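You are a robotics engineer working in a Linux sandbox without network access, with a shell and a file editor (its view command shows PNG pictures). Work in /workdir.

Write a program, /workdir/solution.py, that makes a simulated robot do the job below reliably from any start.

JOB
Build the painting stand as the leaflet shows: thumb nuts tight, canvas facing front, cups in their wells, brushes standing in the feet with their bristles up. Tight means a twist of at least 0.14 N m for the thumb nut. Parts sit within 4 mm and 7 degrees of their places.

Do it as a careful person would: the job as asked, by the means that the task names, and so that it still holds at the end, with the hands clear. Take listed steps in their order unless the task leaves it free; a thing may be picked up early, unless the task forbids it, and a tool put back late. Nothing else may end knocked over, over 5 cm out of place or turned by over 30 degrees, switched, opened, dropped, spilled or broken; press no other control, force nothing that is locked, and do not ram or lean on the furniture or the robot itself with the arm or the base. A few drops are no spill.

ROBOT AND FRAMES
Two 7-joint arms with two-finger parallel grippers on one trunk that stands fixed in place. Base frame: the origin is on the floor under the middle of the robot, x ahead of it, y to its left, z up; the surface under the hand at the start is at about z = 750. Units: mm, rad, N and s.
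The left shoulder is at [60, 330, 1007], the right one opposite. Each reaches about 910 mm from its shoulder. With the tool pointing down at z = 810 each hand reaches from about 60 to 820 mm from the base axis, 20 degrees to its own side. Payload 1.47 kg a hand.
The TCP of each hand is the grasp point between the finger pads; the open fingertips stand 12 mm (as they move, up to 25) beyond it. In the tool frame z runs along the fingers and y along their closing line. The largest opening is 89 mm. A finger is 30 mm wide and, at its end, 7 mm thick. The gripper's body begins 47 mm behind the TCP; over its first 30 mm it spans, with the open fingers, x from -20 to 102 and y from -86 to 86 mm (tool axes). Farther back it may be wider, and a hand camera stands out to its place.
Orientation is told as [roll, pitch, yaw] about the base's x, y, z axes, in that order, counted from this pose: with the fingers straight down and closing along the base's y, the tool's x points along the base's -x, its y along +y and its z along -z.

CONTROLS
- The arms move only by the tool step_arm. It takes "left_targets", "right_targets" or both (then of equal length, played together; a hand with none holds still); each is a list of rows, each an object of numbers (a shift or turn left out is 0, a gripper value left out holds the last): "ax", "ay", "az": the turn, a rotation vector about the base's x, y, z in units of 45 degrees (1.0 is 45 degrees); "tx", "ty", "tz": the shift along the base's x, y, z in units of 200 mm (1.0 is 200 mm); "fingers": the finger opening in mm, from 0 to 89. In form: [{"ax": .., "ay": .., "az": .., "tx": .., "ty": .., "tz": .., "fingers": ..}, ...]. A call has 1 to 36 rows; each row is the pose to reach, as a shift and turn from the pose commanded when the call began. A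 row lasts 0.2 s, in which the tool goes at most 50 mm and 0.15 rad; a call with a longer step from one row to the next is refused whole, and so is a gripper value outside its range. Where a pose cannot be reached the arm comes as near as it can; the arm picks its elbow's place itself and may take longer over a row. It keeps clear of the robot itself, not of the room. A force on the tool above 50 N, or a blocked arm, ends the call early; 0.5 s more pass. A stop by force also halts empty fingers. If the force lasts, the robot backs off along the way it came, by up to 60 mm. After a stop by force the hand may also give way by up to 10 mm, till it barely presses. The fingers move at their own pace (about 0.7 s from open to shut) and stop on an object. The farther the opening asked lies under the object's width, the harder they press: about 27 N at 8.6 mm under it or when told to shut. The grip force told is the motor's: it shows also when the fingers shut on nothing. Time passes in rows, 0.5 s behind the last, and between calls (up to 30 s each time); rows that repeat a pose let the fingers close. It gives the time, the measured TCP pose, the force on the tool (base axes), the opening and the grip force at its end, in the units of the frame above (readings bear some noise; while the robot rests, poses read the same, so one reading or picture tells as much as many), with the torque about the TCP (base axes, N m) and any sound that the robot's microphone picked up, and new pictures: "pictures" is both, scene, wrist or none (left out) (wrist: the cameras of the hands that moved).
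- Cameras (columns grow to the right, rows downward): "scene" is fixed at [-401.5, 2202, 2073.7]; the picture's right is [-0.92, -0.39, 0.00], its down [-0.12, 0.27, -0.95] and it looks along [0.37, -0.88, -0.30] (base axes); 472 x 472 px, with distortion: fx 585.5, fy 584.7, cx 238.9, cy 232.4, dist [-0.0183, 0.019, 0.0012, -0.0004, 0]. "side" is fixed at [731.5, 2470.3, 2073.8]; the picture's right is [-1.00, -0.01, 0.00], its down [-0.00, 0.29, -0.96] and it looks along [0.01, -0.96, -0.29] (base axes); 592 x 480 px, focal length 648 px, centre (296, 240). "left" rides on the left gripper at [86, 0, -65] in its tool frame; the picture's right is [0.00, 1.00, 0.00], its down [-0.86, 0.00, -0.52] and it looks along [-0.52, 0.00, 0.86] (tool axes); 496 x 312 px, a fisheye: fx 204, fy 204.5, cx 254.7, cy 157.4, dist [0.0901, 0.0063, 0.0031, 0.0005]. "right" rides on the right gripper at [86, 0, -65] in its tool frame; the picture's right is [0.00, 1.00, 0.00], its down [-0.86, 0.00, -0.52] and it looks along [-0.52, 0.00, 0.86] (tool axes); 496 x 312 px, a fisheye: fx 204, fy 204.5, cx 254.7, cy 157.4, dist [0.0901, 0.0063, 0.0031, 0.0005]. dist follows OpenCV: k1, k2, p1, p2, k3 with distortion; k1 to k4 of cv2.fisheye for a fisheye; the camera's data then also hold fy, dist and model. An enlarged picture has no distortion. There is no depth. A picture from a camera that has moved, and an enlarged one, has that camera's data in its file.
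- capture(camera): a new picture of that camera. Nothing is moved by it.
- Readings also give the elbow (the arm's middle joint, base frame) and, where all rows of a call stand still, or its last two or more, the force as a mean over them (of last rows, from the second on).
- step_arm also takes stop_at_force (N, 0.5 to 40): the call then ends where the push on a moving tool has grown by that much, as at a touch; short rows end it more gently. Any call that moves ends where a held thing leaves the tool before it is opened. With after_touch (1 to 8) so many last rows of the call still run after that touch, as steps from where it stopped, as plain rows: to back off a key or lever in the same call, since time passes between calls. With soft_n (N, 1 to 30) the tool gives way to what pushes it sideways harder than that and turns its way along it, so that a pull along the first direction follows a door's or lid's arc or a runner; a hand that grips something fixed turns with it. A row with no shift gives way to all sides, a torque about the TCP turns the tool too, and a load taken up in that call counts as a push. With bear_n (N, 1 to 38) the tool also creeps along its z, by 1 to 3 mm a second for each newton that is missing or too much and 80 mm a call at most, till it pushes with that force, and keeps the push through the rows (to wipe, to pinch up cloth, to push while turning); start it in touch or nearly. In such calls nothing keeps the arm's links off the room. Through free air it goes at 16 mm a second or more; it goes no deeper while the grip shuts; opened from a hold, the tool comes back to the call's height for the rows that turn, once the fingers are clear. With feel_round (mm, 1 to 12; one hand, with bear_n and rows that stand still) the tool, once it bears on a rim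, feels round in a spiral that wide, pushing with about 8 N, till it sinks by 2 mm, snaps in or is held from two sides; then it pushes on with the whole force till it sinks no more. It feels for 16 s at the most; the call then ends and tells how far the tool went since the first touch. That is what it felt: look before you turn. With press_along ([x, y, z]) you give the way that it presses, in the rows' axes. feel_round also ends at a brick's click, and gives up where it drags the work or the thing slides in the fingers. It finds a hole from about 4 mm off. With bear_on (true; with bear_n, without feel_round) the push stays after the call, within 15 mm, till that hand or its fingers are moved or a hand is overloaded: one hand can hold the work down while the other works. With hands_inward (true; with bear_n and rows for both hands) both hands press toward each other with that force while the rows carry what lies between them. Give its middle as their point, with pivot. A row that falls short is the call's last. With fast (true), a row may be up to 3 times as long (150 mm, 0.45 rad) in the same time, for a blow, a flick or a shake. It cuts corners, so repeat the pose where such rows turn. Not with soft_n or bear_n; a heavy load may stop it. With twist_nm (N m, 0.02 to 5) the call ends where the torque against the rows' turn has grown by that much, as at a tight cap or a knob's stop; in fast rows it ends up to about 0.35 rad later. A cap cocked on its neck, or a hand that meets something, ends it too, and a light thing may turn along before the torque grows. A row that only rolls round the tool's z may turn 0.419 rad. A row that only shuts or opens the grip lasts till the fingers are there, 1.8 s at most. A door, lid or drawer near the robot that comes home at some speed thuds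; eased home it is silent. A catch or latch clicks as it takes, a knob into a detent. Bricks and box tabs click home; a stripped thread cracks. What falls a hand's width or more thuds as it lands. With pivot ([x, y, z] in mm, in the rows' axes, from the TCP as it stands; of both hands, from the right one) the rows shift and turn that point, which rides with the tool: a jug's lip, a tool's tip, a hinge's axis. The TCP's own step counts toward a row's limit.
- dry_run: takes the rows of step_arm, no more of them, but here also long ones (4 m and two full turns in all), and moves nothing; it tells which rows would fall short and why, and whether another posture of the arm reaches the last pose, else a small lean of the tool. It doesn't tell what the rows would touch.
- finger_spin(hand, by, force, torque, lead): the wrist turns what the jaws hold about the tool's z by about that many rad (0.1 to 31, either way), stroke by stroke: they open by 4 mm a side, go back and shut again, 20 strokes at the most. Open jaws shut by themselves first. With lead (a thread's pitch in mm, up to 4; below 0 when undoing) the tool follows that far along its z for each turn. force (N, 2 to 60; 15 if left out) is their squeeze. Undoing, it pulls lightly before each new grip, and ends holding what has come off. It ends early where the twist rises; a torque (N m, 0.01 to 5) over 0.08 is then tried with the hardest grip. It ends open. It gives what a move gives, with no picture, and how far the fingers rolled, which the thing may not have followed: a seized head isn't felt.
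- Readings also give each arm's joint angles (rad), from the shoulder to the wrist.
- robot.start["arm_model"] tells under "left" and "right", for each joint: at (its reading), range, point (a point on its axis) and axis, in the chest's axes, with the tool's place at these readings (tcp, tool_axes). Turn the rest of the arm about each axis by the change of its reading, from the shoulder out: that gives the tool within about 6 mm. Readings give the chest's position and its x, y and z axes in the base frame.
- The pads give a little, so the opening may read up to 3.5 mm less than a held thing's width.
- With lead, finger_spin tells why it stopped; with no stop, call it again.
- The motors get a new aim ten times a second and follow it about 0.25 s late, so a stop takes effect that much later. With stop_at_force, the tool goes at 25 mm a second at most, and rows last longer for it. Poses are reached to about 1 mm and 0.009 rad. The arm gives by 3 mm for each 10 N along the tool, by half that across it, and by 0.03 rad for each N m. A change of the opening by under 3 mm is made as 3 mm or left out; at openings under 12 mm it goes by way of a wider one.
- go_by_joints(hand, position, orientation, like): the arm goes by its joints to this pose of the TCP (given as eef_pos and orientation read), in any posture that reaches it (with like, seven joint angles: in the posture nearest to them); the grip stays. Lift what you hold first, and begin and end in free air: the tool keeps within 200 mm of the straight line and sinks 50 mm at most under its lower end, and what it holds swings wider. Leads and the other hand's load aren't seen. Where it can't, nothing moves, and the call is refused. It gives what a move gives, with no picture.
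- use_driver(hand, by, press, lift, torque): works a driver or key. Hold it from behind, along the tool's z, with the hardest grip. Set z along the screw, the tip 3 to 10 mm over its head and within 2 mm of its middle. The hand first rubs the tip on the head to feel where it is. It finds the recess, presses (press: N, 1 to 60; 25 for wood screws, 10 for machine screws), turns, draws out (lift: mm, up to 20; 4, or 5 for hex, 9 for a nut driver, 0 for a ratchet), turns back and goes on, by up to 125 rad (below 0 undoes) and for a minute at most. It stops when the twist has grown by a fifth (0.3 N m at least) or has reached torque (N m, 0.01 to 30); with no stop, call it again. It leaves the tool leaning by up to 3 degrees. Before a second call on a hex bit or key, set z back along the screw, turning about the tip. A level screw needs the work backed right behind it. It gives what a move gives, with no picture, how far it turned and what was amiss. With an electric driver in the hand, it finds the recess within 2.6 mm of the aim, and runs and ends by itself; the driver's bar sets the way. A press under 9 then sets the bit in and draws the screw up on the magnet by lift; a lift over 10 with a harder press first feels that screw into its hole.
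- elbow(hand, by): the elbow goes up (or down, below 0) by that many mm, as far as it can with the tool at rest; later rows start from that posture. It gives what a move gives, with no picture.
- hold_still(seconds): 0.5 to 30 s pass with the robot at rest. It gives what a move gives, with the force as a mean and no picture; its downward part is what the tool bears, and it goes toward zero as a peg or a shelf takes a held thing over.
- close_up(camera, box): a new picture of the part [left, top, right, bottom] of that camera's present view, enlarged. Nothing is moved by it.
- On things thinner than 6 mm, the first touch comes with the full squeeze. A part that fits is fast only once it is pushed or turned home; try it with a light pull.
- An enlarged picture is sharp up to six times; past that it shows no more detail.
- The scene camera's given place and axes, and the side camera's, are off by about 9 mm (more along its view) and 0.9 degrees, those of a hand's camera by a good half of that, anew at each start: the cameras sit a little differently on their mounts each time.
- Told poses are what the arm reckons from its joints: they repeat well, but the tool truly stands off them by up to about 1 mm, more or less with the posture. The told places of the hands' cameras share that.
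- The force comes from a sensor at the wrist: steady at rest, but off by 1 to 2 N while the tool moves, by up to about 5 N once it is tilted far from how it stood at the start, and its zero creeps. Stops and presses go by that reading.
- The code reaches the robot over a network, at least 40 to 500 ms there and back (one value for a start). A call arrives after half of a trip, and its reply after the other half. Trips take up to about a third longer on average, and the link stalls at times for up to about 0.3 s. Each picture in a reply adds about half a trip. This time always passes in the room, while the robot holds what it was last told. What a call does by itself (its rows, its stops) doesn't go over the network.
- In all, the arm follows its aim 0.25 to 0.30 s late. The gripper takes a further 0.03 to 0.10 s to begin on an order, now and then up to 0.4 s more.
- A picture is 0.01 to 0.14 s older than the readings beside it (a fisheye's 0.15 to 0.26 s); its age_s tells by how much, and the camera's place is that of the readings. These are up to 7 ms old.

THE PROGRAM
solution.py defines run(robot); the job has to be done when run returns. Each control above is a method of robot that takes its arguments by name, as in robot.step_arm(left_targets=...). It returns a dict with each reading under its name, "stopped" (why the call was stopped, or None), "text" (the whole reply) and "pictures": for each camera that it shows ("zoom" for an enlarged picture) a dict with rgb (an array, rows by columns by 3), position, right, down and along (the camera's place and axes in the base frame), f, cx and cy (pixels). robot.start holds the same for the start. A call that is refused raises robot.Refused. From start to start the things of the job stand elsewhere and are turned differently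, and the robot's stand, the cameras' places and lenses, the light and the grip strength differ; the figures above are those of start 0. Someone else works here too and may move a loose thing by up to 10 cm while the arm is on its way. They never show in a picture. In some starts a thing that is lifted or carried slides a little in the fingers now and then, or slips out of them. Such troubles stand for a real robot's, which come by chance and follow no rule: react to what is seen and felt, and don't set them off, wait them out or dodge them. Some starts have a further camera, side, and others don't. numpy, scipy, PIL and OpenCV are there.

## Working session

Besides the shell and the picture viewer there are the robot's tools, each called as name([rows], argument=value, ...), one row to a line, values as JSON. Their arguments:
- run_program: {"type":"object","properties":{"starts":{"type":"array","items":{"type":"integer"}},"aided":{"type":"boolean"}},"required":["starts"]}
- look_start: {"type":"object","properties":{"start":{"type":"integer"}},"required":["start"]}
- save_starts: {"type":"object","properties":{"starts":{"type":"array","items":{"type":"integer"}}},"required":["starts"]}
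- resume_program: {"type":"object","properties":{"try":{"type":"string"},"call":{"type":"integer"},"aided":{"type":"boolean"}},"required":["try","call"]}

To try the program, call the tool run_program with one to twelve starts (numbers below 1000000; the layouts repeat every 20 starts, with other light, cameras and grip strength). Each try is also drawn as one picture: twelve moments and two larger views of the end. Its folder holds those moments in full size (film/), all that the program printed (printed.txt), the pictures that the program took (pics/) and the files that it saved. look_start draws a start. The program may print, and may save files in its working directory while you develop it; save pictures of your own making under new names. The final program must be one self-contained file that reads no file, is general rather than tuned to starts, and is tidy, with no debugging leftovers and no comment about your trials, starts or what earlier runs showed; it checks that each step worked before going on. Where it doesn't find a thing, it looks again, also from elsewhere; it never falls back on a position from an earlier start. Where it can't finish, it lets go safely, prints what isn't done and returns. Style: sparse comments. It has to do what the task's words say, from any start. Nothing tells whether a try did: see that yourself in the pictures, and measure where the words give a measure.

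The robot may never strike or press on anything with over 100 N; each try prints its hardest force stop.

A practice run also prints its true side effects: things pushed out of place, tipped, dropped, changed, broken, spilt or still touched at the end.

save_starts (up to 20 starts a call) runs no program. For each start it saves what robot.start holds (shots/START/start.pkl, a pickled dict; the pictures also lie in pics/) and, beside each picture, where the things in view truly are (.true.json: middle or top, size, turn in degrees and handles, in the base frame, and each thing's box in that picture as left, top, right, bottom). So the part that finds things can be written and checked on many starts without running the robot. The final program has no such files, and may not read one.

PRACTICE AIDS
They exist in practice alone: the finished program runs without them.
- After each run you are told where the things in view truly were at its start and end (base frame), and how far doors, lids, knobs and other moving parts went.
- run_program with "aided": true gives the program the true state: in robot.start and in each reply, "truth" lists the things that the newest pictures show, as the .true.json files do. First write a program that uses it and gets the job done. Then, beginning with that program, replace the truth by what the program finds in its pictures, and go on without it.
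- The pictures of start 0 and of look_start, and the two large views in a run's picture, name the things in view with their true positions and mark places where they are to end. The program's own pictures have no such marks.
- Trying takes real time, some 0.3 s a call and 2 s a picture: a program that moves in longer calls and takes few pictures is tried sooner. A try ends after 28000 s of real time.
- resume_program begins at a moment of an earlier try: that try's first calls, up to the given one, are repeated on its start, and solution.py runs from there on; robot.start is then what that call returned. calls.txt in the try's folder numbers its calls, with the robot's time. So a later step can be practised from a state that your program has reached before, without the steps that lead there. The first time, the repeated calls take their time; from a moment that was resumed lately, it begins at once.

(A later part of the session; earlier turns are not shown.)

```bash
cd /workdir && ls && wc -l src/*.py
```

```text
build.py
dev.py
dims.py
e0.py
e1.py
e2.py
e3.py
e4.py
e5.py
explib.py
mont.py
off.py
pics
rect.py
runs
shots
solution.py
src
start0
t_all.sh
t_beam.py
t_plan.py
t_rec.py
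tl.py
v
   152 src/00_head.py
   107 src/10_shape.py
   127 src/15_kinds.py
    25 src/20_paint.py
   195 src/30_fit.py
   252 src/35_find.py
   140 src/40_kin.py
   115 src/45_arm.py
   353 src/50_plan.py
   219 src/60_look.py
   239 src/70_act.py
   253 src/80_job.py
  2177 total
```

```bash
cd /workdir && cat src/00_head.py src/10_shape.py src/15_kinds.py
```

```text
"""Builds the painting stand of the leaflet with two arms and their hand cameras.

Lengths are in mm, angles in rad, forces in N. A pose is a 4 x 4 matrix in the base frame.
"""
import functools
import itertools

import cv2
import numpy as np
from scipy.sparse.csgraph import dijkstra
from scipy.spatial.transform import Rotation

HANDS = ('left', 'right')
X, Y, Z = np.eye(3)
DEG = np.pi / 180


# ---------------------------------------------------------------- geometry

def turn(vector):
    return cv2.Rodrigues(np.asarray(vector, float))[0]


def turn_of(R):
    return Rotation.from_matrix(R[:3, :3]).as_rotvec()


def pose(p=(0, 0, 0), R=None):
    T = np.eye(4)
    T[:3, 3] = p
    if R is not None:
        T[:3, :3] = R
    return T


def spin(vector):
    return pose(R=turn(vector))


def inv(T):
    return pose(-T[:3, :3].T @ T[:3, 3], T[:3, :3].T)


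def apply(T, points):
    return np.asarray(points, float) @ T[:3, :3].T + T[:3, 3]


def nudged(T, twist):
    """T shifted and turned about its own origin, both in base axes."""
    return pose(T[:3, 3] + twist[:3], turn(twist[3:]) @ T[:3, :3])


def twist_between(A, B):
    return np.r_[B[:3, 3] - A[:3, 3], turn_of(B[:3, :3] @ A[:3, :3].T)]


def norm(v):
    return np.linalg.norm(v, axis=-1)


def unit(v):
    v = np.asarray(v, float)
    return v / (norm(v)[..., None] + 1e-12)


def cross(a, b):
    return a[..., [1, 2, 0]] * b[..., [2, 0, 1]] - a[..., [2, 0, 1]] * b[..., [1, 2, 0]]


def angle(a, b):
    return np.arccos(np.clip(np.sum(unit(a) * unit(b), axis=-1), -1, 1))


CORNERS = np.array(list(itertools.product((-1., 1.), repeat=3)))


class Boxes:
    """A set of oriented boxes."""

    def __init__(self, centre=(), half=(), axes=None):
        self.centre = np.asarray(centre, float).reshape(-1, 3)
        self.half = np.asarray(half, float).reshape(-1, 3)
        self.axes = np.tile(np.eye(3), (len(self.half), 1, 1)) if axes is None else np.asarray(axes)

    @staticmethod
    def spans(*spans):
        s = np.array(spans, float).reshape(-1, 3, 2)
        return Boxes(s.mean(2), np.abs(s[..., 1] - s[..., 0]) / 2)

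    @staticmethod
    def join(sets):
        sets = [Boxes()] + list(sets)
        return Boxes(*(np.concatenate([getattr(s, k) for s in sets]) for k in ('centre', 'half', 'axes')))

    def __len__(self):
        return len(self.half)

    def __add__(self, other):
        return Boxes.join([self, other])

    def __getitem__(self, which):
        return Boxes(self.centre[which], self.half[which], self.axes[which].reshape(-1, 3, 3))

    def at(self, T):
        return Boxes(apply(T, self.centre), self.half, T[:3, :3] @ self.axes)

    def grown(self, by):
        return Boxes(self.centre, np.maximum(self.half + by, 0.01), self.axes)

    def corners(self):
        return (self.centre[:, None] + (CORNERS * self.half[:, None]) @ self.axes.transpose(0, 2, 1)).reshape(-1, 3)

    def distance(self, points):
        """From each point to each box."""
        local = (np.asarray(points)[None] - self.centre[:, None]) @ self.axes
        return norm(np.maximum(np.abs(local) - self.half[:, None], 0)).T

    def hides(self, points, eye):
        if not len(self) or not len(points):
            return np.zeros(len(points), bool)
        start = (points[None] - self.centre[:, None]) @ self.axes
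        ray = (eye - points)[None] @ self.axes
        ray[np.abs(ray) < 1e-9] = 1e-9
        a, b = (-self.half[:, None] - start) / ray, (self.half[:, None] - start) / ray
        enter, leave = np.minimum(a, b).max(2), np.maximum(a, b).min(2)
        return ((leave > np.maximum(enter, 0)) & (enter < 1)).any(0)

    def gaps(self, other, limit=40.0):
        """Per box, a lower bound of its distance to the other set; below 0 where they overlap."""
        out = np.full(len(self), limit)
        if not len(self) or not len(other):
            return out
        i, j = np.nonzero(other.distance(self.centre) - norm(self.half)[:, None] < limit)
        if not len(i):
            return out
        A, a, b = self.axes[i].transpose(0, 2, 1), self.half[i], other.half[j]
        R = A @ other.axes[j]
        t = np.einsum('nij,nj->ni', A, other.centre[j] - self.centre[i])
        M = np.abs(R)
        gap = np.maximum((np.abs(t) - a - np.einsum('nij,nj->ni', M, b)).max(1),
                         (np.abs(np.einsum('ni,nij->nj', t, R)) - b - np.einsum('ni,nij->nj', a, M)).max(1))
        p, q = [1, 2, 0], [2, 0, 1]
        across = (np.abs(t[:, q, None] * R[:, p] - t[:, p, None] * R[:, q])
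                  - a[:, p, None] * M[:, q] - a[:, q, None] * M[:, p]
                  - b[:, None, p] * M[:, :, q] - b[:, None, q] * M[:, :, p])
        length = np.sqrt(np.maximum(1 - R ** 2, 1e-12))
        gap = np.maximum(gap, np.where(length > 0.05, across / length, -1e9).max((1, 2)))
        np.minimum.at(out, i, gap)
        return out

    def gap(self, other, limit=40.0):
        return self.gaps(other, limit).min(initial=limit)


# ---------------------------------------------------------------- shapes

BEVEL = 0.5


class Shape:
    """What a part fills (boxes) and shows (edges), in its own frame."""

    def __init__(self, paint, step=2.5):
        self.paint, self.step = paint, step
        self.solid = Boxes()
        self.opaque = Boxes()
        self.rows = []
        self.tubes = []

    def fill(self, *spans):
        self.solid += Boxes.spans(*spans)
        self.opaque += Boxes.spans(*spans).grown(-0.15)
        return self

    def edge(self, a, b, n1, n2, depth, hole=False, count=None):
        a, b = np.array(a, float), np.array(b, float)
        length = norm(b - a)
        count = count or int(np.clip(round(length / self.step), 5, 48))
        margin = min(1.0, 0.2 * length) / length
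        weight = 1.5 if hole else np.sqrt(length / count / self.step)
        for t in np.linspace(margin, 1 - margin, count):
            self.rows.append(np.r_[a + t * (b - a), (b - a) / length, n1, n2, depth, hole, weight])

    def prism(self, outline, axis, low, high, sides=True):
        """Edges of a counter-clockwise outline drawn out along an axis."""
        u, v, w = np.roll(np.eye(3), -axis - 1, 0)
        points = [a * u + b * v for a, b in outline]
        for before, a, b in zip(points[-1:] + points, points, points[1:] + points[:1]):
            normal, previous = unit(cross(b - a, w)), unit(cross(a - before, w))
            for level, cap in ((low, -w), (high, w)):
                self.edge(a + level * w, b + level * w, cap, normal, high - low)
            if sides and cross(previous, normal) @ w > 0:
                self.edge(a + low * w, a + high * w, previous, normal, min(norm(b - a), norm(a - before)))
        return self

    def slab(self, x, y, z):
        self.prism([(x[0], y[0]), (x[1], y[0]), (x[1], y[1]), (x[0], y[1])], 2, *z)
        return self.fill((x, y, z))

    def slot(self, x, y, size, *levels):
        """Rims of a rectangular hole; a level is (z, the side that the face looks to)."""
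        a, b = size[0] / 2, size[1] / 2
        for z, side in levels:
            for s in (-1, 1):
                self.edge((x + s * a, y - b, z), (x + s * a, y + b, z), side * Z, -s * X, 99, True)
                self.edge((x - a, y + s * b, z), (x + a, y + s * b, z), side * Z, -s * Y, 99, True)
        return self

    def ring(self, x, y, radius, *levels, hole=True, depth=99, count=20):
        for z, side in levels:
            for t in np.arange(count) * 2 * np.pi / count:
                out = np.array([np.cos(t), np.sin(t), 0])
                self.rows.append(np.r_[np.array([x, y, z]) + radius * out, cross(Z, out), side * Z,
                                       -out if hole else out, depth, hole, 1.5 if hole else 1.0])
        return self

    def tube(self, low, high, radius, top=None, painted=True):
        self.tubes.append((low, high, radius, radius if top is None else top, painted))
        return self

    def done(self):
        self.table = np.array(self.rows).reshape(-1, 15)
        corners = self.solid.corners()
        self.low, self.high = corners.min(0), corners.max(0)
        points = np.random.default_rng(0).uniform(self.low, self.high, (400, 3))
        self.core = points[self.opaque.distance(points).min(1) == 0][:80]
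        return self

    def seen_from(self, eye, focal):
        """Edge points facing the eye: places, tangents, outward sides, weights, and
        kinds (0 outline, 1 crease, 2 rim of a hole, 3 outline of another colour)."""
        t = self.table
        way = eye - t[:, :3]
        far = norm(way)
        f1, f2 = (way * t[:, 6:9]).sum(1) / far, (way * t[:, 9:12]).sum(1) / far
        hole = t[:, 13] > 0
        crease = (np.minimum(f1, f2) > 0) & ~hole
        narrow = np.minimum(f1, f2) * t[:, 12] * focal / far < 5
        keep = np.where(hole, f1 > 0.15, (np.maximum(f1, f2) > 0) & ~(crease & narrow))
        kind = np.where(hole, 2, crease * 1)
        out = t[:, 6:9] + t[:, 9:12]
        graze = unit(cross(way, t[:, 3:6]))
        graze = np.where(crease[:, None], unit(out), graze * np.sign((graze * out).sum(1))[:, None])
        P = t[:, :3] + BEVEL * (graze - out) * ~hole[:, None]
        parts = [(P[keep], t[keep, 3:6], out[keep], t[keep, 14], kind[keep])]
        reach = np.hypot(eye[0], eye[1])
        for low, high, r0, r1, painted in self.tubes:
            if reach > 1.5 * r0:
                s = np.linspace(0.08, 0.92, int(np.clip((high - low) / self.step * 1.5, 4, 30)))
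                for side in (-1, 1):
                    t = np.arctan2(eye[1], eye[0]) + side * np.arccos(r0 / reach)
                    out = np.array([np.cos(t), np.sin(t), 0])
                    a, b = r0 * out + low * Z, r1 * out + high * Z
                    ones = np.ones((len(s), 1))
                    parts.append((a + s[:, None] * (b - a), ones * unit(b - a), ones * out, ones[:, 0],
                                  np.full(len(s), 0 if painted else 3)))
        P, tangent, out, weight, kind = (np.concatenate(c) for c in zip(*parts))
        keep = ~self.opaque.hides(P + 0.4 * out, eye)
        return P[keep], tangent[keep], out[keep], weight[keep], kind[keep]


def rotations(axis, count, flip=None):
    turns = [spin(axis * 2 * np.pi * k / count) for k in range(count)]
    return turns + ([T @ spin(flip * np.pi) for T in turns] if flip is not None else [])


class Kind(Shape):
    """A part of the kit. Its frame lies as the stand's does once it is built in:
    x to the back, y to the left, z up."""

    def __init__(self, name, paint, grams, turns=(np.eye(4),), rests=(Z,), step=2.5):
        super().__init__(paint, step)
        self.name, self.weight, self.turns, self.rests = name, grams / 102, list(turns), rests
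        self.pinches, self.props = [], Boxes()
        self.round = len(self.turns) >= 12
        self.handle, self.upright = np.zeros(3), 0.0
        self.heart, self.aside, self.perch = np.zeros(3), np.zeros(3), 0.0

    def fancy(self, grasps, middles):
        """What speaks against these grasps for building it in."""
        coaxial = (1 + grasps[..., 2, 2]) * 50 + norm(grasps[..., :2, 3])
        return norm(middles - self.handle) / 35 + self.upright * coaxial

    def way(self, T):
        """The level direction in which it is longest at this pose."""
        return unit(T[:3, np.argmax((self.high - self.low) * norm(T[:2, :3].T))] * (1, 1, 0))

    def props_at(self, T):
        way = self.way(T)
        return self.props.at(pose(T[:3, 3], np.c_[way, cross(Z, way), Z]))

    def pinch(self, axis, *faces):
        """The fingers may close along this axis on these spans."""
        self.pinches.append((axis, Boxes.spans(*faces)))
        return self

    def bar(self, x, y, z, *axes):
        for axis in axes:
            self.pinch(axis, (x, y, z))
        return self.slab(x, y, z)

    def disc(self, radius, low, high):
        for a in (0, 30 * DEG, 60 * DEG):
            self.solid += Boxes([(0, 0, (low + high) / 2)], [(radius, 0.27 * radius, (high - low) / 2)]).at(spin(a * Z))
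            self.solid += Boxes([(0, 0, (low + high) / 2)], [(0.27 * radius, radius, (high - low) / 2)]).at(spin(a * Z))
        for a in (0, 45 * DEG):
            self.opaque += Boxes([(0, 0, (low + high) / 2)], [(0.7 * radius, 0.7 * radius, (high - low) / 2 - 0.1)]).at(spin(a * Z))
        return self


POST_Y, FOOT_Y, WELL_Y, BRUSH_X, BEAM_TOP, SHOULDER, GROOVE = 66.0, 100.0, 102.0, -64.0, 32.0, 89.0, -1.0


def kit():
    both = (-1, 1)
    beam = Kind('beam', 'beech', 200)
    a, b = FOOT_Y - 9.3, FOOT_Y + 9.3
    beam.prism([(-120, 0), (120, 0), (120, 32), (b, 32), (b, 12), (a, 12), (a, 32), (-a, 32), (-a, 12), (-b, 12),
                (-b, 32), (-120, 32)], 0, -24, 24)
    beam.fill(*[((-24, 24), y, (0, 32)) for y in ((-a, a), (b, 120), (-120, -b))], ((-24, 24), (-120, 120), (0, 12)))
    beam.slot(0, 0, (8.5, 20.5), (32, 1))

    post = Kind('post', 'beech', 22, rotations(Z, 4), (X,)).bar((-6, 6), (-6, 6), (-111, SHOULDER), 0)
    post.tube(SHOULDER, 111, 3, painted=False).ring(0, 0, 3, (111, 1), hole=False, count=12)
    post.solid += Boxes.spans(((-3, 3), (-3, 3), (SHOULDER, 111)))
    post.opaque += Boxes.spans(((-2.1, 2.1), (-2.1, 2.1), (SHOULDER, 110.8)))

    foot = Kind('foot', 'beech', 42, rests=(Z, Y, X))
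    foot.prism([(-13, -80), (13, -80), (13, 80), (-13, 80), (-13, 24.4), (-0.7, 24.4), (-0.7, -24.4), (-13, -24.4)],
               1, -9, 9).ring(BRUSH_X, 0, 3.8, (13, 1))
    legs = [(x, (-9, 9), (-13, 13)) for x in ((-80, -24.4), (24.4, 80))]
    bridge = ((-24.4, 24.4), (-9, 9), (-0.7, 13))
    foot.fill(bridge, *legs).pinch(1, bridge, *legs).pinch(2, legs[0]).pinch(2, legs[1])

    block = Kind('block', 'walnut', 18, rotations(Z, 4, X), step=2.0).bar((-16, 16), (-16, 16), (-15, 15), 0, 2)
    block.slot(0, 0, (12.8, 12.8), (15, 1), (-15, -1))

    faces = ((7, 1), (-7, -1))
    ledge = Kind('ledge', 'beech', 100, rests=(Z, X)).bar((-27.5, 27.5), (-124, 124), (-7, 7), 0, 2)
    ledge.pinch(0, ((-27.5, -20), (-50, 50), (GROOVE + 1, 7)))
    ledge.solid = Boxes.spans(((-27.5, 27.5), (-124, 124), (-7, GROOVE)), ((-27.5, -20), (-76, 76), (-7, 7)),
                              ((-3, 27.5), (-76, 76), (-7, 7)), *[((-27.5, 27.5), (s * 76, s * 124), (-7, 7)) for s in both])
    ledge.slot(5.5, 0, (9.1, 21.1), *faces).slot(-11.5, 0, (17, 152), (7, 1))
    clamp = Kind('clamp', 'cherry', 70, rotations(X, 2), (Z, X)).bar((-24.5, 24.5), (-84, 84), (-7, 7), 0, 2)
    clamp.slot(12.5, 0, (9, 21), *faces)
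    rail = Kind('rail', 'beech', 30, rotations(Z, 2, X), (Z, X)).bar((-12, 12), (-84, 84), (-6, 6), 0, 2)
    rail.slot(0, 0, (9, 21), (6, 1), (-6, -1))
    for side in both:
        beam.slot(0, side * POST_Y, (12.1, 12.1), (32, 1))
        ledge.slot(5.5, side * POST_Y, (12.6, 12.6), *faces).ring(-0.5, side * WELL_Y, 15.4, (7, 1), count=32)
        clamp.slot(12.5, side * POST_Y, (12.6, 12.6), *faces)
        rail.ring(0, side * POST_Y, 3.6, (6, 1), (-6, -1))

    canvas = Kind('canvas', 'linen', 60, rests=(Z, X, Y), step=4).bar((-8, 8), (-75, 75), (-50, 50), 0)
    mast = Kind('mast', 'cherry', 25, rotations(Z, 2, X), (X, Y)).bar((-4, 4), (-10, 10), (-120, 120), 0, 1)

    washer = Kind('washer', 'steel', 8, rotations(Z, 24, X), step=1.5).disc(10, -2, 2)
    washer.ring(0, 0, 10, (2, 1), (-2, -1), hole=False, depth=4, count=32).ring(0, 0, 3.6, (2, 1), (-2, -1))
    washer.pinch(0, ((-10, 10), (-1, 1), (-2, 2)))

    nut = Kind('nut', 'brass', 45, rotations(Z, 12), (Z, X), 1.5).disc(13, -2, 7.5).disc(8, -7.5, -2)
    nut.prism([(13.5 * np.cos(t), 13.5 * np.sin(t)) for t in (np.arange(12) + 0.5) * 30 * DEG], 2, -2, 7.5, False)
    nut.ring(0, 0, 3.2, (7.5, 1), (-7.5, -1)).ring(0, 0, 8, (-7.5, -1), hole=False, depth=5)
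    nut.pinch(0, ((-13, 13), (-3, 3), (-2, 7.5)))

    cup = Kind('cup', 'steel', 10, rotations(Z, 24), (Z, X), 2.0).disc(15, -14, 14).tube(-14, 14, 15)
    cup.ring(0, 0, 15, (-14, -1), hole=False, count=32).ring(0, 0, 14.7, (14, 1), count=48)
    cup.pinch(0, ((-15, 15), (-1, 1), (-14, 14)))

    brush = Kind('brush', 'red', 6, rotations(Z, 24), (X,)).fill(((-3.6, 3.6), (-3.6, 3.6), (-65, 65)))
    brush.opaque = Boxes.spans(((-2.4, 2.4), (-2.4, 2.4), (-64, 48)))
    brush.tube(-63, 26, 3.6).tube(26, 48, 3.5, 2.8, False).ring(0, 0, 3.2, (-65, -1), hole=False, count=10)
    brush.pinch(0, ((-3.6, 3.6), (-1, 1), (-65, 26)))
    post.handle, brush.handle, nut.upright = -45 * Z, -15 * Z, 10.0
    canvas.props = Boxes.spans(*[((-41, 41), (s * 8.5, s * 15), (-50, -37)) for s in both])
    post.props = mast.props = Boxes.spans(*[((s * 64, s * 75), (-24, 24), (-13, -5)) for s in both])
    brush.props = Boxes.spans(*[((s * 25, s * 35), (-9.5, 9.5), (-10, 3)) for s in both])
    washer.props = Boxes.spans(((-4, 4), (-4, 4), (-9, -2)))
    post.heart, brush.heart, canvas.aside = -11 * Z, -18 * Z, -16 * X
    post.perch = mast.perch = washer.perch = brush.perch = 7.0
    return {k.name: k.done() for k in (beam, post, foot, block, ledge, canvas, clamp, rail, mast, washer, nut, cup, brush)}


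KIT = kit()
STOCK = [KIT[name] for name in ('ledge', 'clamp', 'canvas', 'mast', 'post', 'post', 'foot', 'foot', 'rail', 'block',
                                'block', 'brush', 'brush', 'nut', 'nut', 'cup', 'cup', 'washer', 'washer')]
```

```bash
cd /workdir && cat src/20_paint.py src/30_fit.py src/35_find.py
```

```text
# Colours as log(R/G), log(G/B) under white light, and their spreads.
PAINTS = {'beech': (0.30, 0.43, 0.09, 0.16), 'cherry': (0.57, 0.52, 0.14, 0.2), 'walnut': (0.38, 0.24, 0.14, 0.15),
          'brass': (0.25, 1.0, 0.14, 0.4), 'red': (1.1, 0.0, 0.5, 0.3), 'steel': (0.0, 0.02, 0.15, 0.22),
          'linen': (0.03, 0.03, 0.13, 0.18)}


def chroma(rgb, tint):
    log = np.log(rgb + 4.0)
    return log[..., 0] - log[..., 1] - tint[0], log[..., 1] - log[..., 2] - tint[1]


def sky_blue(rgb, tint):
    return np.clip((-0.07 - chroma(rgb, tint)[1]) / 0.12, 0, 1)


def likeness(rgb, paint, tint):
    u, v = chroma(rgb, tint)
    u0, v0, du, dv = PAINTS[paint]
    if paint == 'linen':
        v = np.maximum(v, v0)
    burnt = np.clip((rgb[..., 0] - 235) / 15, 0, 1)
    u, v = np.maximum(u, burnt * u0), np.where(burnt > 0, np.maximum(v, np.minimum(v0, 0.5 * burnt * v0 + 2 * v)), v)
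    return 1 / (1 + (((u - u0) / du) ** 2 + ((v - v0) / dv) ** 2) ** 2 / 4)


# ---------------------------------------------------------------- pictures and fitting

class Eye:
    """A hand camera: how it sits on its mount and how it tints."""

    def __init__(self):
        self.mount = np.eye(4)
        self.tint = np.zeros(2)


class Station:
    """One resting pose of a camera; sway is how far it stands off the told place."""

    def __init__(self, eye, told, blind):
        self.eye, self.told, self.blind = eye, told, blind
        self.sway, self.firm = np.zeros(6), False

    @property
    def T(self):
        return nudged(self.told @ self.eye.mount, self.sway)


def camera_pose(picture):
    u, _, v = np.linalg.svd(np.c_[picture['right'], picture['down'], picture['along']])
    return pose(picture['position'], u @ v)


class View:
    def __init__(self, picture, station):
        self.station = station
        self.rgb = picture['rgb']
        self.f = np.array([picture['f'], picture.get('fy', picture['f'])])
        self.centre = np.array([picture['cx'], picture['cy']]) - 0.5
        self.bend = picture['dist'] if picture.get('model') == 'fisheye' else None

    def pixels(self, local):
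        if self.bend is None:
            return self.centre + self.f * local[:, :2] / np.maximum(local[:, 2:], 1e-3)
        r = norm(local[:, :2]) + 1e-9
        t = np.arctan2(r, local[:, 2])
        t = t * np.polyval(np.r_[self.bend[::-1], 1], t * t)
        return self.centre + self.f * local[:, :2] * (t / r)[:, None]

    def project(self, points):
        return self.pixels(apply(inv(self.station.T), np.atleast_2d(points)))

    def inside(self, uv, margin=3):
        h, w = self.rgb.shape[:2]
        ok = (uv[:, 0] > margin) & (uv[:, 0] < w - 1 - margin) & (uv[:, 1] > margin) & (uv[:, 1] < h - 1 - margin)
        return ok if self.bend is None else ok & (norm(uv - self.centre) < 238)

    def sample(self, uv):
        uv = uv.astype(np.float32)
        return cv2.remap(self.rgb.astype(np.float32), uv[..., 0], uv[..., 1], cv2.INTER_LINEAR,
                         borderMode=cv2.BORDER_REPLICATE)


class Body:
    """A shape at a pose, tied to a prior: sigma holds mm along and rad about the given axes."""

    def __init__(self, shape, T, sigma=(20, 20, 20, 0.5, 0.5, 0.5), axes=None):
        self.shape, self.T, self.prior = shape, T.copy(), T.copy()
        frame = np.kron(np.eye(2), np.eye(3) if axes is None else axes)
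        self.info = frame @ np.diag(1 / np.square(np.array(sigma, float))) @ frame.T
        self.score = self.worth = self.count = self.lead = 0.0
        self.flat = False


class Trace:
    """The edges of one body in one view, and the steps in the picture that lie near them."""

    def __init__(self, body, view, blind, reach):
        self.body, self.view = body, view
        eye = view.station.T[:3, 3]
        P, tangent, out, weight, kind = body.shape.seen_from(apply(inv(body.T), eye), view.f[0])
        world, R = apply(body.T, P), body.T[:3, :3]
        uv = view.project(world)
        along = (view.project(world + 0.1 * tangent @ R.T) - uv) * 10
        scale = view.f[0] / norm(world - eye)
        keep = view.inside(uv, 4) & (norm(along) > 0.2 * scale)
        keep[keep] = ~blind.hides(world[keep] + 0.3 * out[keep] @ R.T, eye)
        self.P, self.weight, self.kind = P[keep], weight[keep], kind[keep]
        if not keep.any():
            return
        self.uv, along, self.scale = uv[keep], unit(along[keep]), scale[keep]
        self.normal = along[:, ::-1] * (1, -1)
        outward = view.project(world[keep] + 0.1 * out[keep] @ R.T) - self.uv
        self.normal[(outward * self.normal).sum(1) < 0] *= -1
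        self.find_steps(along, int(np.clip(reach * np.median(self.scale), 3, 45)) + 4)

    def find_steps(self, along, reach):
        s = np.arange(-reach, reach + 1.0)
        line = self.uv[:, None] + s[None, :, None] * self.normal[:, None]
        wide = np.clip(0.3 * np.median(self.scale), 0.7, 2.0)
        strip = self.view.sample(np.concatenate([line + k * wide * along[:, None] for k in (-1, 0, 1)]))
        strip = cv2.GaussianBlur(strip.reshape(3, *line.shape[:2], 3).mean(0), (5, 1), 0.8)
        step = np.zeros_like(strip)
        step[:, 1:-1] = strip[:, 2:] - strip[:, :-2]
        grey = step.mean(2, keepdims=True)
        power = np.sqrt(grey[..., 0] ** 2 + 2 * ((step - grey) ** 2).sum(2)) / (strip.mean(2) + 50)
        own = likeness(strip, self.body.shape.paint, self.view.station.eye.tint)
        inner, outer = np.roll(own, 3, 1), np.roll(own, -3, 1)
        kind = self.kind[:, None]
        suits = np.where(kind == 0, (0.1 + 0.9 * inner) * (1 - 0.6 * outer),
                         np.where(kind == 1, 0.1 + 0.5 * np.minimum(inner, outer),
                                  np.where(kind == 2, 0.1 + 0.9 * inner, 0.7)))
        a, b, c = np.roll(power, 1, 1), power, np.roll(power, -1, 1)
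        merit = np.where((b > a) & (b >= c), b * b / (b * b + 0.06 ** 2) * suits, 0)
        merit[:, :3] = merit[:, -3:] = 0
        best = np.argsort(-merit, 1)[:, :4]
        self.merit = np.take_along_axis(merit, best, 1)
        self.offset = np.take_along_axis(s + 0.5 * (a - c) / np.minimum(a - 2 * b + c, -1e-9), best, 1)
        self.offset[self.merit == 0] = 1e3

    def misses(self):
        """How far each step lies from the edge as it now projects, and that edge's gradient."""
        C = self.view.station.T
        world = apply(self.body.T, self.P)
        local = apply(inv(C), world)
        at = (self.view.pixels(local) * self.normal).sum(1)
        slope = np.stack([(self.view.pixels(local + 0.01 * e) * self.normal).sum(1) - at for e in (X, Y, Z)], 1)
        miss = self.offset - (at - (self.uv * self.normal).sum(1))[:, None]
        return miss, 100 * slope @ C[:3, :3].T, world


def fit(bodies, views, blind=Boxes(), reach=4.0, sway=None, mounts=False):
    """Moves the bodies (and, if asked, the cameras) till their edges lie on those in the views."""
    stations = list({id(v.station): v.station for v in views}.values())
    free = list(bodies) + (stations if sway else []) + (list({s.eye: 0 for s in stations}) if mounts else [])
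    slot = {id(item): slice(6 * i, 6 * i + 6) for i, item in enumerate(free)}
    stages = [reach]
    while stages[-1] > 0.6:
        stages.append(stages[-1] / 2.5)
    for stage in stages + [0.0]:
        traces = []
        for body in bodies:
            others = Boxes.join([blind] + [b.shape.opaque.at(b.T) for b in bodies if b is not body])
            traces += [Trace(body, v, others + v.station.blind, stage) for v in views]
        traces = [t for t in traces if len(t.P)]
        for share in (0.6, 0.4, 0.25):
            H, g = np.zeros((6 * len(free),) * 2), np.zeros(6 * len(free))
            for item in free:
                k = slot[id(item)]
                if isinstance(item, Body):
                    info, off = item.info, twist_between(item.prior, item.T)
                elif isinstance(item, Station):
                    info, off = np.diag((1e4 if item.firm else 1) / np.square(np.repeat(sway, 3))), item.sway
                else:
                    info, off = np.diag(1 / np.square([6, 6, 6, 0.012, 0.012, 0.012])), twist_between(np.eye(4), item.mount)
                H[k, k] += info
                g[k] -= info @ off
            for t in traces:
                miss, slope, world = t.misses()
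                sigma = np.maximum(share * stage * t.scale, 0.9)[:, None]
                odds = t.merit * np.exp(-0.5 * np.minimum((miss / sigma) ** 2, 60))
                total = odds.sum(1) + 1e-12
                wanted = (odds * miss).sum(1) / total
                weight = t.weight * total / (total + 0.12) / (1 + (sigma[:, 0] / 1.5) ** 2)
                C = t.view.station.T
                J = np.zeros((len(world), len(g)))
                J[:, slot[id(t.body)]] = np.c_[slope, cross(world - t.body.T[:3, 3], slope)]
                moved = -np.c_[slope, cross(world - C[:3, 3], slope)]
                if sway:
                    J[:, slot[id(t.view.station)]] = moved
                if mounts:
                    J[:, slot[id(t.view.station.eye)]] = moved @ np.kron(np.eye(2), t.view.station.told[:3, :3])
                H += J.T @ (J * weight[:, None])
                g += J.T @ (weight * wanted)
            change = np.linalg.solve(H, g)
            for item in free:
                k = slot[id(item)]
                if isinstance(item, Body):
                    item.T = nudged(item.T, change[k])
                elif isinstance(item, Station):
                    item.sway = item.sway + change[k]
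                else:
                    item.mount = nudged(item.mount, change[k])
    for body in bodies:
        rate(body, [t for t in traces if t.body is body])
    return traces


def rate(body, traces):
    """score: the share of its edges that the pictures bear out; worth: by how much those outweigh the rest."""
    body.score = body.worth = body.count = 0.0
    if traces:
        met = np.concatenate([np.minimum(2.5 * (t.merit * (np.abs(t.misses()[0]) < np.maximum(1.3, 0.25 * t.scale)[:, None]))
                                         .max(1), 1) for t in traces])
        kind, weight = np.concatenate([t.kind for t in traces]), np.concatenate([t.weight for t in traces])
        weight = weight * np.where(kind == 1, 0.25, 1)
        body.count = weight.sum()
        body.score = (met * weight).sum() / (body.count + 3)
        body.worth = ((met - 0.55) * weight).sum()


# ---------------------------------------------------------------- finding parts in pictures

CELL = 2.0
SURE, LIKELY = 0.8, 0.55
FLAT = (6, 6, 0.1, 1e-4, 1e-4, 0.1)


def up_to(axis):
    """A turn that brings this axis of a part to the top."""
    return spin(np.pi * X) if axis[2] < -0.9 else spin(unit(cross(axis, Z)) * angle(axis, Z))


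class Chart:
    """The views of one station laid flat on a level plane: colours, and how the edges run."""

    def __init__(self, views, level, low, high):
        self.station, self.level, self.low = views[0].station, level, np.asarray(low, float)
        x, y = np.meshgrid(*[np.arange(a, b, CELL) for a, b in zip(low, high)], indexing='ij')
        points = np.c_[x.ravel(), y.ravel(), np.full(x.size, level)]
        layers, depth = np.zeros(x.shape + (5,), np.float32), np.zeros(x.shape)
        for view in views:
            uv = view.project(points)
            blur = 0.4 * CELL * view.f[0] / (self.station.T[2, 3] - level)
            rgb = cv2.remap(cv2.GaussianBlur(view.rgb.astype(np.float32), (0, 0), blur),
                            uv.reshape(*x.shape, 2).astype(np.float32), None, cv2.INTER_LINEAR)
            log = np.log(rgb + 30)
            log = 2 * log - log.mean(2, keepdims=True)
            gx, gy = cv2.Sobel(log, -1, 0, 1) / 4, cv2.Sobel(log, -1, 1, 0) / 4
            xx, yy, xy = (gx * gx).mean(2), (gy * gy).mean(2), (gx * gy).mean(2)
            inside = cv2.distanceTransform(view.inside(uv).reshape(x.shape).astype(np.uint8), cv2.DIST_C, 3)
            better = inside > np.maximum(depth, 1)
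            layers[better] = np.dstack([rgb, np.dstack([xx - yy, 2 * xy]) / (xx + yy + 0.15 ** 2)[..., None]])[better]
            depth[better] = inside[better]
        self.rgb, self.edges = layers[..., :3], cv2.GaussianBlur(layers[..., 3:], (0, 0), 0.7)

    def colour(self, paint):
        if paint == 'linen':
            return sky_blue(self.rgb, self.station.eye.tint)
        like = likeness(self.rgb, paint, self.station.eye.tint)
        if paint == 'steel':
            grey = self.rgb.mean(2) + 5
            like = like * np.clip(np.log(cv2.medianBlur(grey.clip(0, 255).astype(np.uint8), 25) / grey + 1e-3) / 0.2, 0, 1)
        return like

    def suggest(self, kind, rest, ground, most=5):
        """Rough poses at which the part, lying with that axis up, would match, each with its merit."""
        R = up_to(rest)
        corners = apply(R, kind.solid.corners())
        top, length = corners[:, 2].max(), norm(corners[:, :2]).max()
        P, tangent, out, weight, sort = kind.seen_from(3000 * rest + 1e-3, 6000)
        P, tangent = (apply(R, v) @ (1, 1j, 0) for v in (P, tangent))
        normal = 1j * tangent * np.sign((apply(R, out) @ (1, -1j, 0) * 1j * tangent).real)
        weight = weight * np.where(sort == 0, 1, 0.4)
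        weight, painted = weight / weight.sum(), (sort == 0) / max((sort == 0).sum(), 1)
        eye = self.station.T[:3, 3]
        z = 0.7 * kind.perch - corners[:, 2].min()
        scale = (eye[2] - self.level) / (eye[2] - self.level + 14 - z - top)
        half = int(scale * (length + 6) / CELL) + 1
        layers = np.dstack([self.edges, self.colour(kind.paint)]).astype(np.float32)
        layers = cv2.copyMakeBorder(layers, half, half, half, half, cv2.BORDER_CONSTANT)
        upright = kind.round and abs(rest[2]) > 0.9
        yaws = np.linspace(0, np.pi, 1 if upright else int(np.pi * length / 6) + 3, endpoint=False)
        best, best_yaw = np.full(self.rgb.shape[:2], -9.0), np.zeros(self.rgb.shape[:2])
        for yaw in yaws:
            spun = np.exp(1j * yaw)
            cells = [(scale * (P + d * normal) * spun / CELL).round() for d in (0, -3, 4)]
            rows, columns = (int(max(np.abs(f(c)).max() for c in cells)) for f in (np.real, np.imag))
            pattern = np.zeros((2 * rows + 1, 2 * columns + 1, 3), np.float32)
            double = (normal * spun) ** 2 * weight
            for cell, layer, amount in ((0, 0, double.real), (0, 1, double.imag), (1, 2, 0.4 * painted),
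                                        (2, 2, (1.5 if kind.paint == 'linen' else -0.2) * painted)):
                np.add.at(pattern[..., layer], (cells[cell].real.astype(int) + rows, cells[cell].imag.astype(int) + columns), amount)
            merit = cv2.matchTemplate(layers[half - rows:len(layers) - half + rows, half - columns:layers.shape[1] - half + columns],
                                      pattern, cv2.TM_CCORR)
            best_yaw[merit > best] = yaw
            best = np.maximum(best, merit)
        peaks = np.argwhere(best >= cv2.dilate(best, np.ones((13, 13))))
        found = []
        for i, j in peaks[np.argsort(-best[tuple(peaks.T)])[:most]]:
            xy = eye[:2] + (self.low + CELL * np.array([i, j]) - eye[:2]) / scale
            found.append((best[i, j], pose(np.r_[xy, ground(xy) + z], turn(best_yaw[i, j] * Z)) @ R))
        return found


@functools.cache
def lookalikes(kind):
    """The turns that leave a part's rough outline as it is but not the part itself."""
    size, found = kind.high - kind.low, []
    for R in sorted(Rotation.create_group('O').as_matrix().round(), key=lambda R: -np.trace(R)):
        T = pose(kind.heart) @ pose(R=R) @ pose(-kind.heart)
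        if (np.abs(np.log(np.abs(R) @ size / size)) < 0.4).all() and not any(
                np.allclose(T, F @ S, atol=1e-6) for F in found for S in kind.turns):
            found.append(T)
    return found


def showing(views, kind, T):
    corners = apply(T, np.r_[kind.solid.corners(), [np.zeros(3)]])
    return [view for view in views if view.inside(view.project(corners), -20).any()]


def painting(T, views, blind):
    """How much of the canvas's front is blue, and how much brighter its upper half, the sky, is."""
    grid = np.array([(-8, y, z) for y in range(-66, 67, 12) for z in range(-42, 43, 12)])
    points, colours, heights = apply(T, grid), [np.zeros((0, 3))], []
    for view in views:
        eye, uv = view.station.T[:3, 3], view.project(points)
        seen = view.inside(uv) & ~(blind + view.station.blind).hides(points, eye)
        if seen.any() and unit(eye - T[:3, 3]) @ T[:3, 0] < -0.15:
            colours.append(view.sample(uv[seen][None])[0])
            heights += list(grid[seen, 2])
    rgb, upper = np.concatenate(colours), np.array(heights) > 0
    if min(upper.sum(), (~upper).sum()) < 8:
        return 0.0, 0.0
    return sky_blue(rgb, views[0].station.eye.tint).mean(), np.log((rgb[upper].mean() + 5) / (rgb[~upper].mean() + 5))


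def filling(kind, T, views, blind):
    """How well the colours inside the part's outline suit it."""
    points, like = apply(T, kind.core), [np.zeros(0)]
    for view in views:
        uv = view.project(points)
        seen = view.inside(uv) & ~(blind + view.station.blind).hides(points, view.station.T[:3, 3])
        if seen.any():
            like.append(likeness(view.sample(uv[seen][None])[0], kind.paint, view.station.eye.tint))
    like = np.concatenate(like)
    return np.minimum(3 * like, 1).mean() if len(like) else 0.0


def settled(kind, T, views, blind, reach, sway=None, sigma=(12, 12, 4, 0.1, 0.1, 0.1)):
    body, views = Body(kind, T, sigma), showing(views, kind, T)
    body.traces = fit([body], views, blind + kind.props_at(T), reach, sway) if views else []
    if kind.name == 'canvas':
        blue, sky = painting(body.T, views, blind)
        body.score *= min(0.6 + 2 * blue, 1.15)
        body.worth += body.count * min(blue, 0.3) * (2 + np.sign(sky))
    else:
        body.filled = filled = filling(kind, body.T, views, blind)
        body.worth -= body.count * max(0.8 - filled, 0)
        body.score -= max(0.8 - filled, 0)
    return body


def askew(kind, T):
    """Twists to the ways in which a part seen at T might lie instead: higher, lower, or leaning on something."""
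    way = kind.way(T)
    if (kind.high - kind.low).max() > 60:
        shifts, leans = [13 * way], [22 * way, 45 * way, 13 * cross(Z, way)]
    else:
        shifts, leans = [], [26 * turn(a * DEG * Z) @ way for a in (0, 45, 90, 135)]
    return [side * twist for side in (1, -1) for twist in [np.r_[shift, 0, 0, 0] for shift in shifts + [6 * Z]]
            + [np.r_[0, 0, 0, lean * DEG] for lean in leans]]


def best_pose(kind, T, views, blind, sway, thorough):
    """The pose near T that the views bear out best. Its lead tells by how much it beats the lookalikes."""
    best = settled(kind, T, views, blind, 9, sway)
    for twist in askew(kind, T) if thorough else ():
        if best.score < 0.9:
            best = max(best, settled(kind, nudged(T, twist), views, blind, 8, sway), key=lambda b: b.worth)
    rivals = [best]
    if best.score > 0.35:
        rivals += [settled(kind, best.T @ F, views, blind, 5, sway) for F in lookalikes(kind)[1:]]
    rivals.sort(key=lambda b: -b.worth)
    rivals[0].lead = rivals[0].worth - rivals[1].worth if len(rivals) > 1 else np.inf
    return rivals[0]


def laid_flat(kind, T, level):
    """The nearest pose in which the part rests squarely at that level."""
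    axis = np.argmax(np.abs(T[2, :3]))
    up = T[:3, axis] * np.sign(T[2, axis])
    flat = nudged(T, np.r_[0, 0, 0, unit(cross(up, Z)) * angle(up, Z)])
    return raised(flat, level - apply(flat, kind.solid.corners())[:, 2].min())


def grounded(body, views, blind, sway, ground):
    """The body lying flat on the board, the table or its props, if the views allow that."""
    kind = body.shape
    corners = apply(body.T, kind.solid.corners())
    levels = {ground((corner + body.T[:3, 3]) / 2) + perch for corner in corners for perch in (0, kind.perch)}
    flats = [settled(kind, laid_flat(kind, body.T, level), views, blind, 4, sway, FLAT)
             for level in levels if abs(level - corners[:, 2].min()) < 10]
    flat = max(flats, key=lambda b: b.worth, default=None)
    if flat is None or flat.score < body.score - 0.06:
        return body
    flat.flat, flat.lead = True, body.lead
    return flat


def overlap(kind, T, others):
    """Whether the part would take up room that one of the others has."""
    return kind.solid.grown(-2).at(T).gap(Boxes.join(o.solid.at(at) for o, at in others), 1) < -0.5


def recognise(kinds, sights, rig, without=()):
    """Looks for parts of these kinds in the views of some stations; gives the bodies found."""
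    views = sum(sights, [])
    level = rig.middle[2] + 10
    charts = []
    for sight in filter(None, sights):
        beam, station = Body(rig.beam.kind, rig.beam.T, (0.01, 0.01, 0.01, 1e-5, 1e-5, 1e-5)), sight[0].station
        fit([beam], showing(sight, beam.shape, beam.T), rig.blind(rig.beam), 6, (1.0, 0.004))
        dev.log('registered', station.sway * dev.K, beam.score, beam.count, level=1)
        if beam.score > 0.7:
            station.told = station.T @ inv(station.eye.mount)
        station.sway, below = np.zeros(6), station.T[:2, 3]
        charts.append(Chart(sight, level, below - (250, 230), below + (330, 230)))
    known = [(p.kind, p.T) for p in rig.parts if p not in without]
    wanted, found, tried, doubtful = list(kinds), [], {}, []

    def taken():
        return known + [(b.shape, b.T) for b in found]

    def examine(kind, T, thorough):
        blind = Boxes.join([rig.hiding] + [k.opaque.at(at) for k, at in taken()])
        body = best_pose(kind, T, views, blind, (0.4, 0.0007), thorough)
        if body.score > 0.45:
            body = grounded(body, views, blind, (0.6, 0.0015), rig.ground)
        lowest = apply(body.T, kind.solid.corners())[:, 2].min()
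        return body if lowest > rig.middle[2] - BOARD - 7 and body.count > 50 else None

    def accept(bodies, least):
        for body in sorted(bodies, key=lambda b: 0.15 * (abs(b.T[2, :3] @ b.shape.rests[0]) < 0.5) - b.score):
            if body.score > least and body.shape in wanted and not overlap(body.shape, body.T, taken()):
                wanted.remove(body.shape)
                found.append(body)

    for thorough in (False, True):
        for kind in dict.fromkeys(wanted):
            hints = [hint for rest in (kind.rests[1:] if thorough else kind.rests[:1]) for chart in charts
                     for hint in chart.suggest(kind, rest, rig.ground)]
            tried[kind] = sorted(tried.get(kind, []) + hints, key=lambda hint: -hint[0])
            seen = []
            for merit, T in tried[kind]:
                if kind not in wanted or len(seen) > 3 + wanted.count(kind):
                    break
                if overlap(kind, T, taken()) or any(norm(T[:3, 3] - S[:3, 3]) < 12 and abs(T[2, :3] @ S[2, :3]) > 0.9 for S in seen):
                    continue
                seen.append(T)
                if thorough and not kind.perch:
                    T = raised(T, rig.middle[2] - BOARD / 2 - rig.ground(T[:3, 3]))
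                body = examine(kind, T, thorough)
                dev.log('   try', kind.name, thorough, float(merit), T[:3, 3].round(), *([body.T[:3, 3].round(), body.score, body.count, body.lead, float(getattr(body, 'filled', 0))] if body else []), level=1)
                if body:
                    doubtful.append(body)
                    odd = kind.paint == 'steel' and abs(body.T[2, 2]) < 0.5 or kind.name == 'block' and not body.flat
                    accept([body], SURE + 0.1 * odd)
    accept(doubtful, LIKELY)
    return found
```

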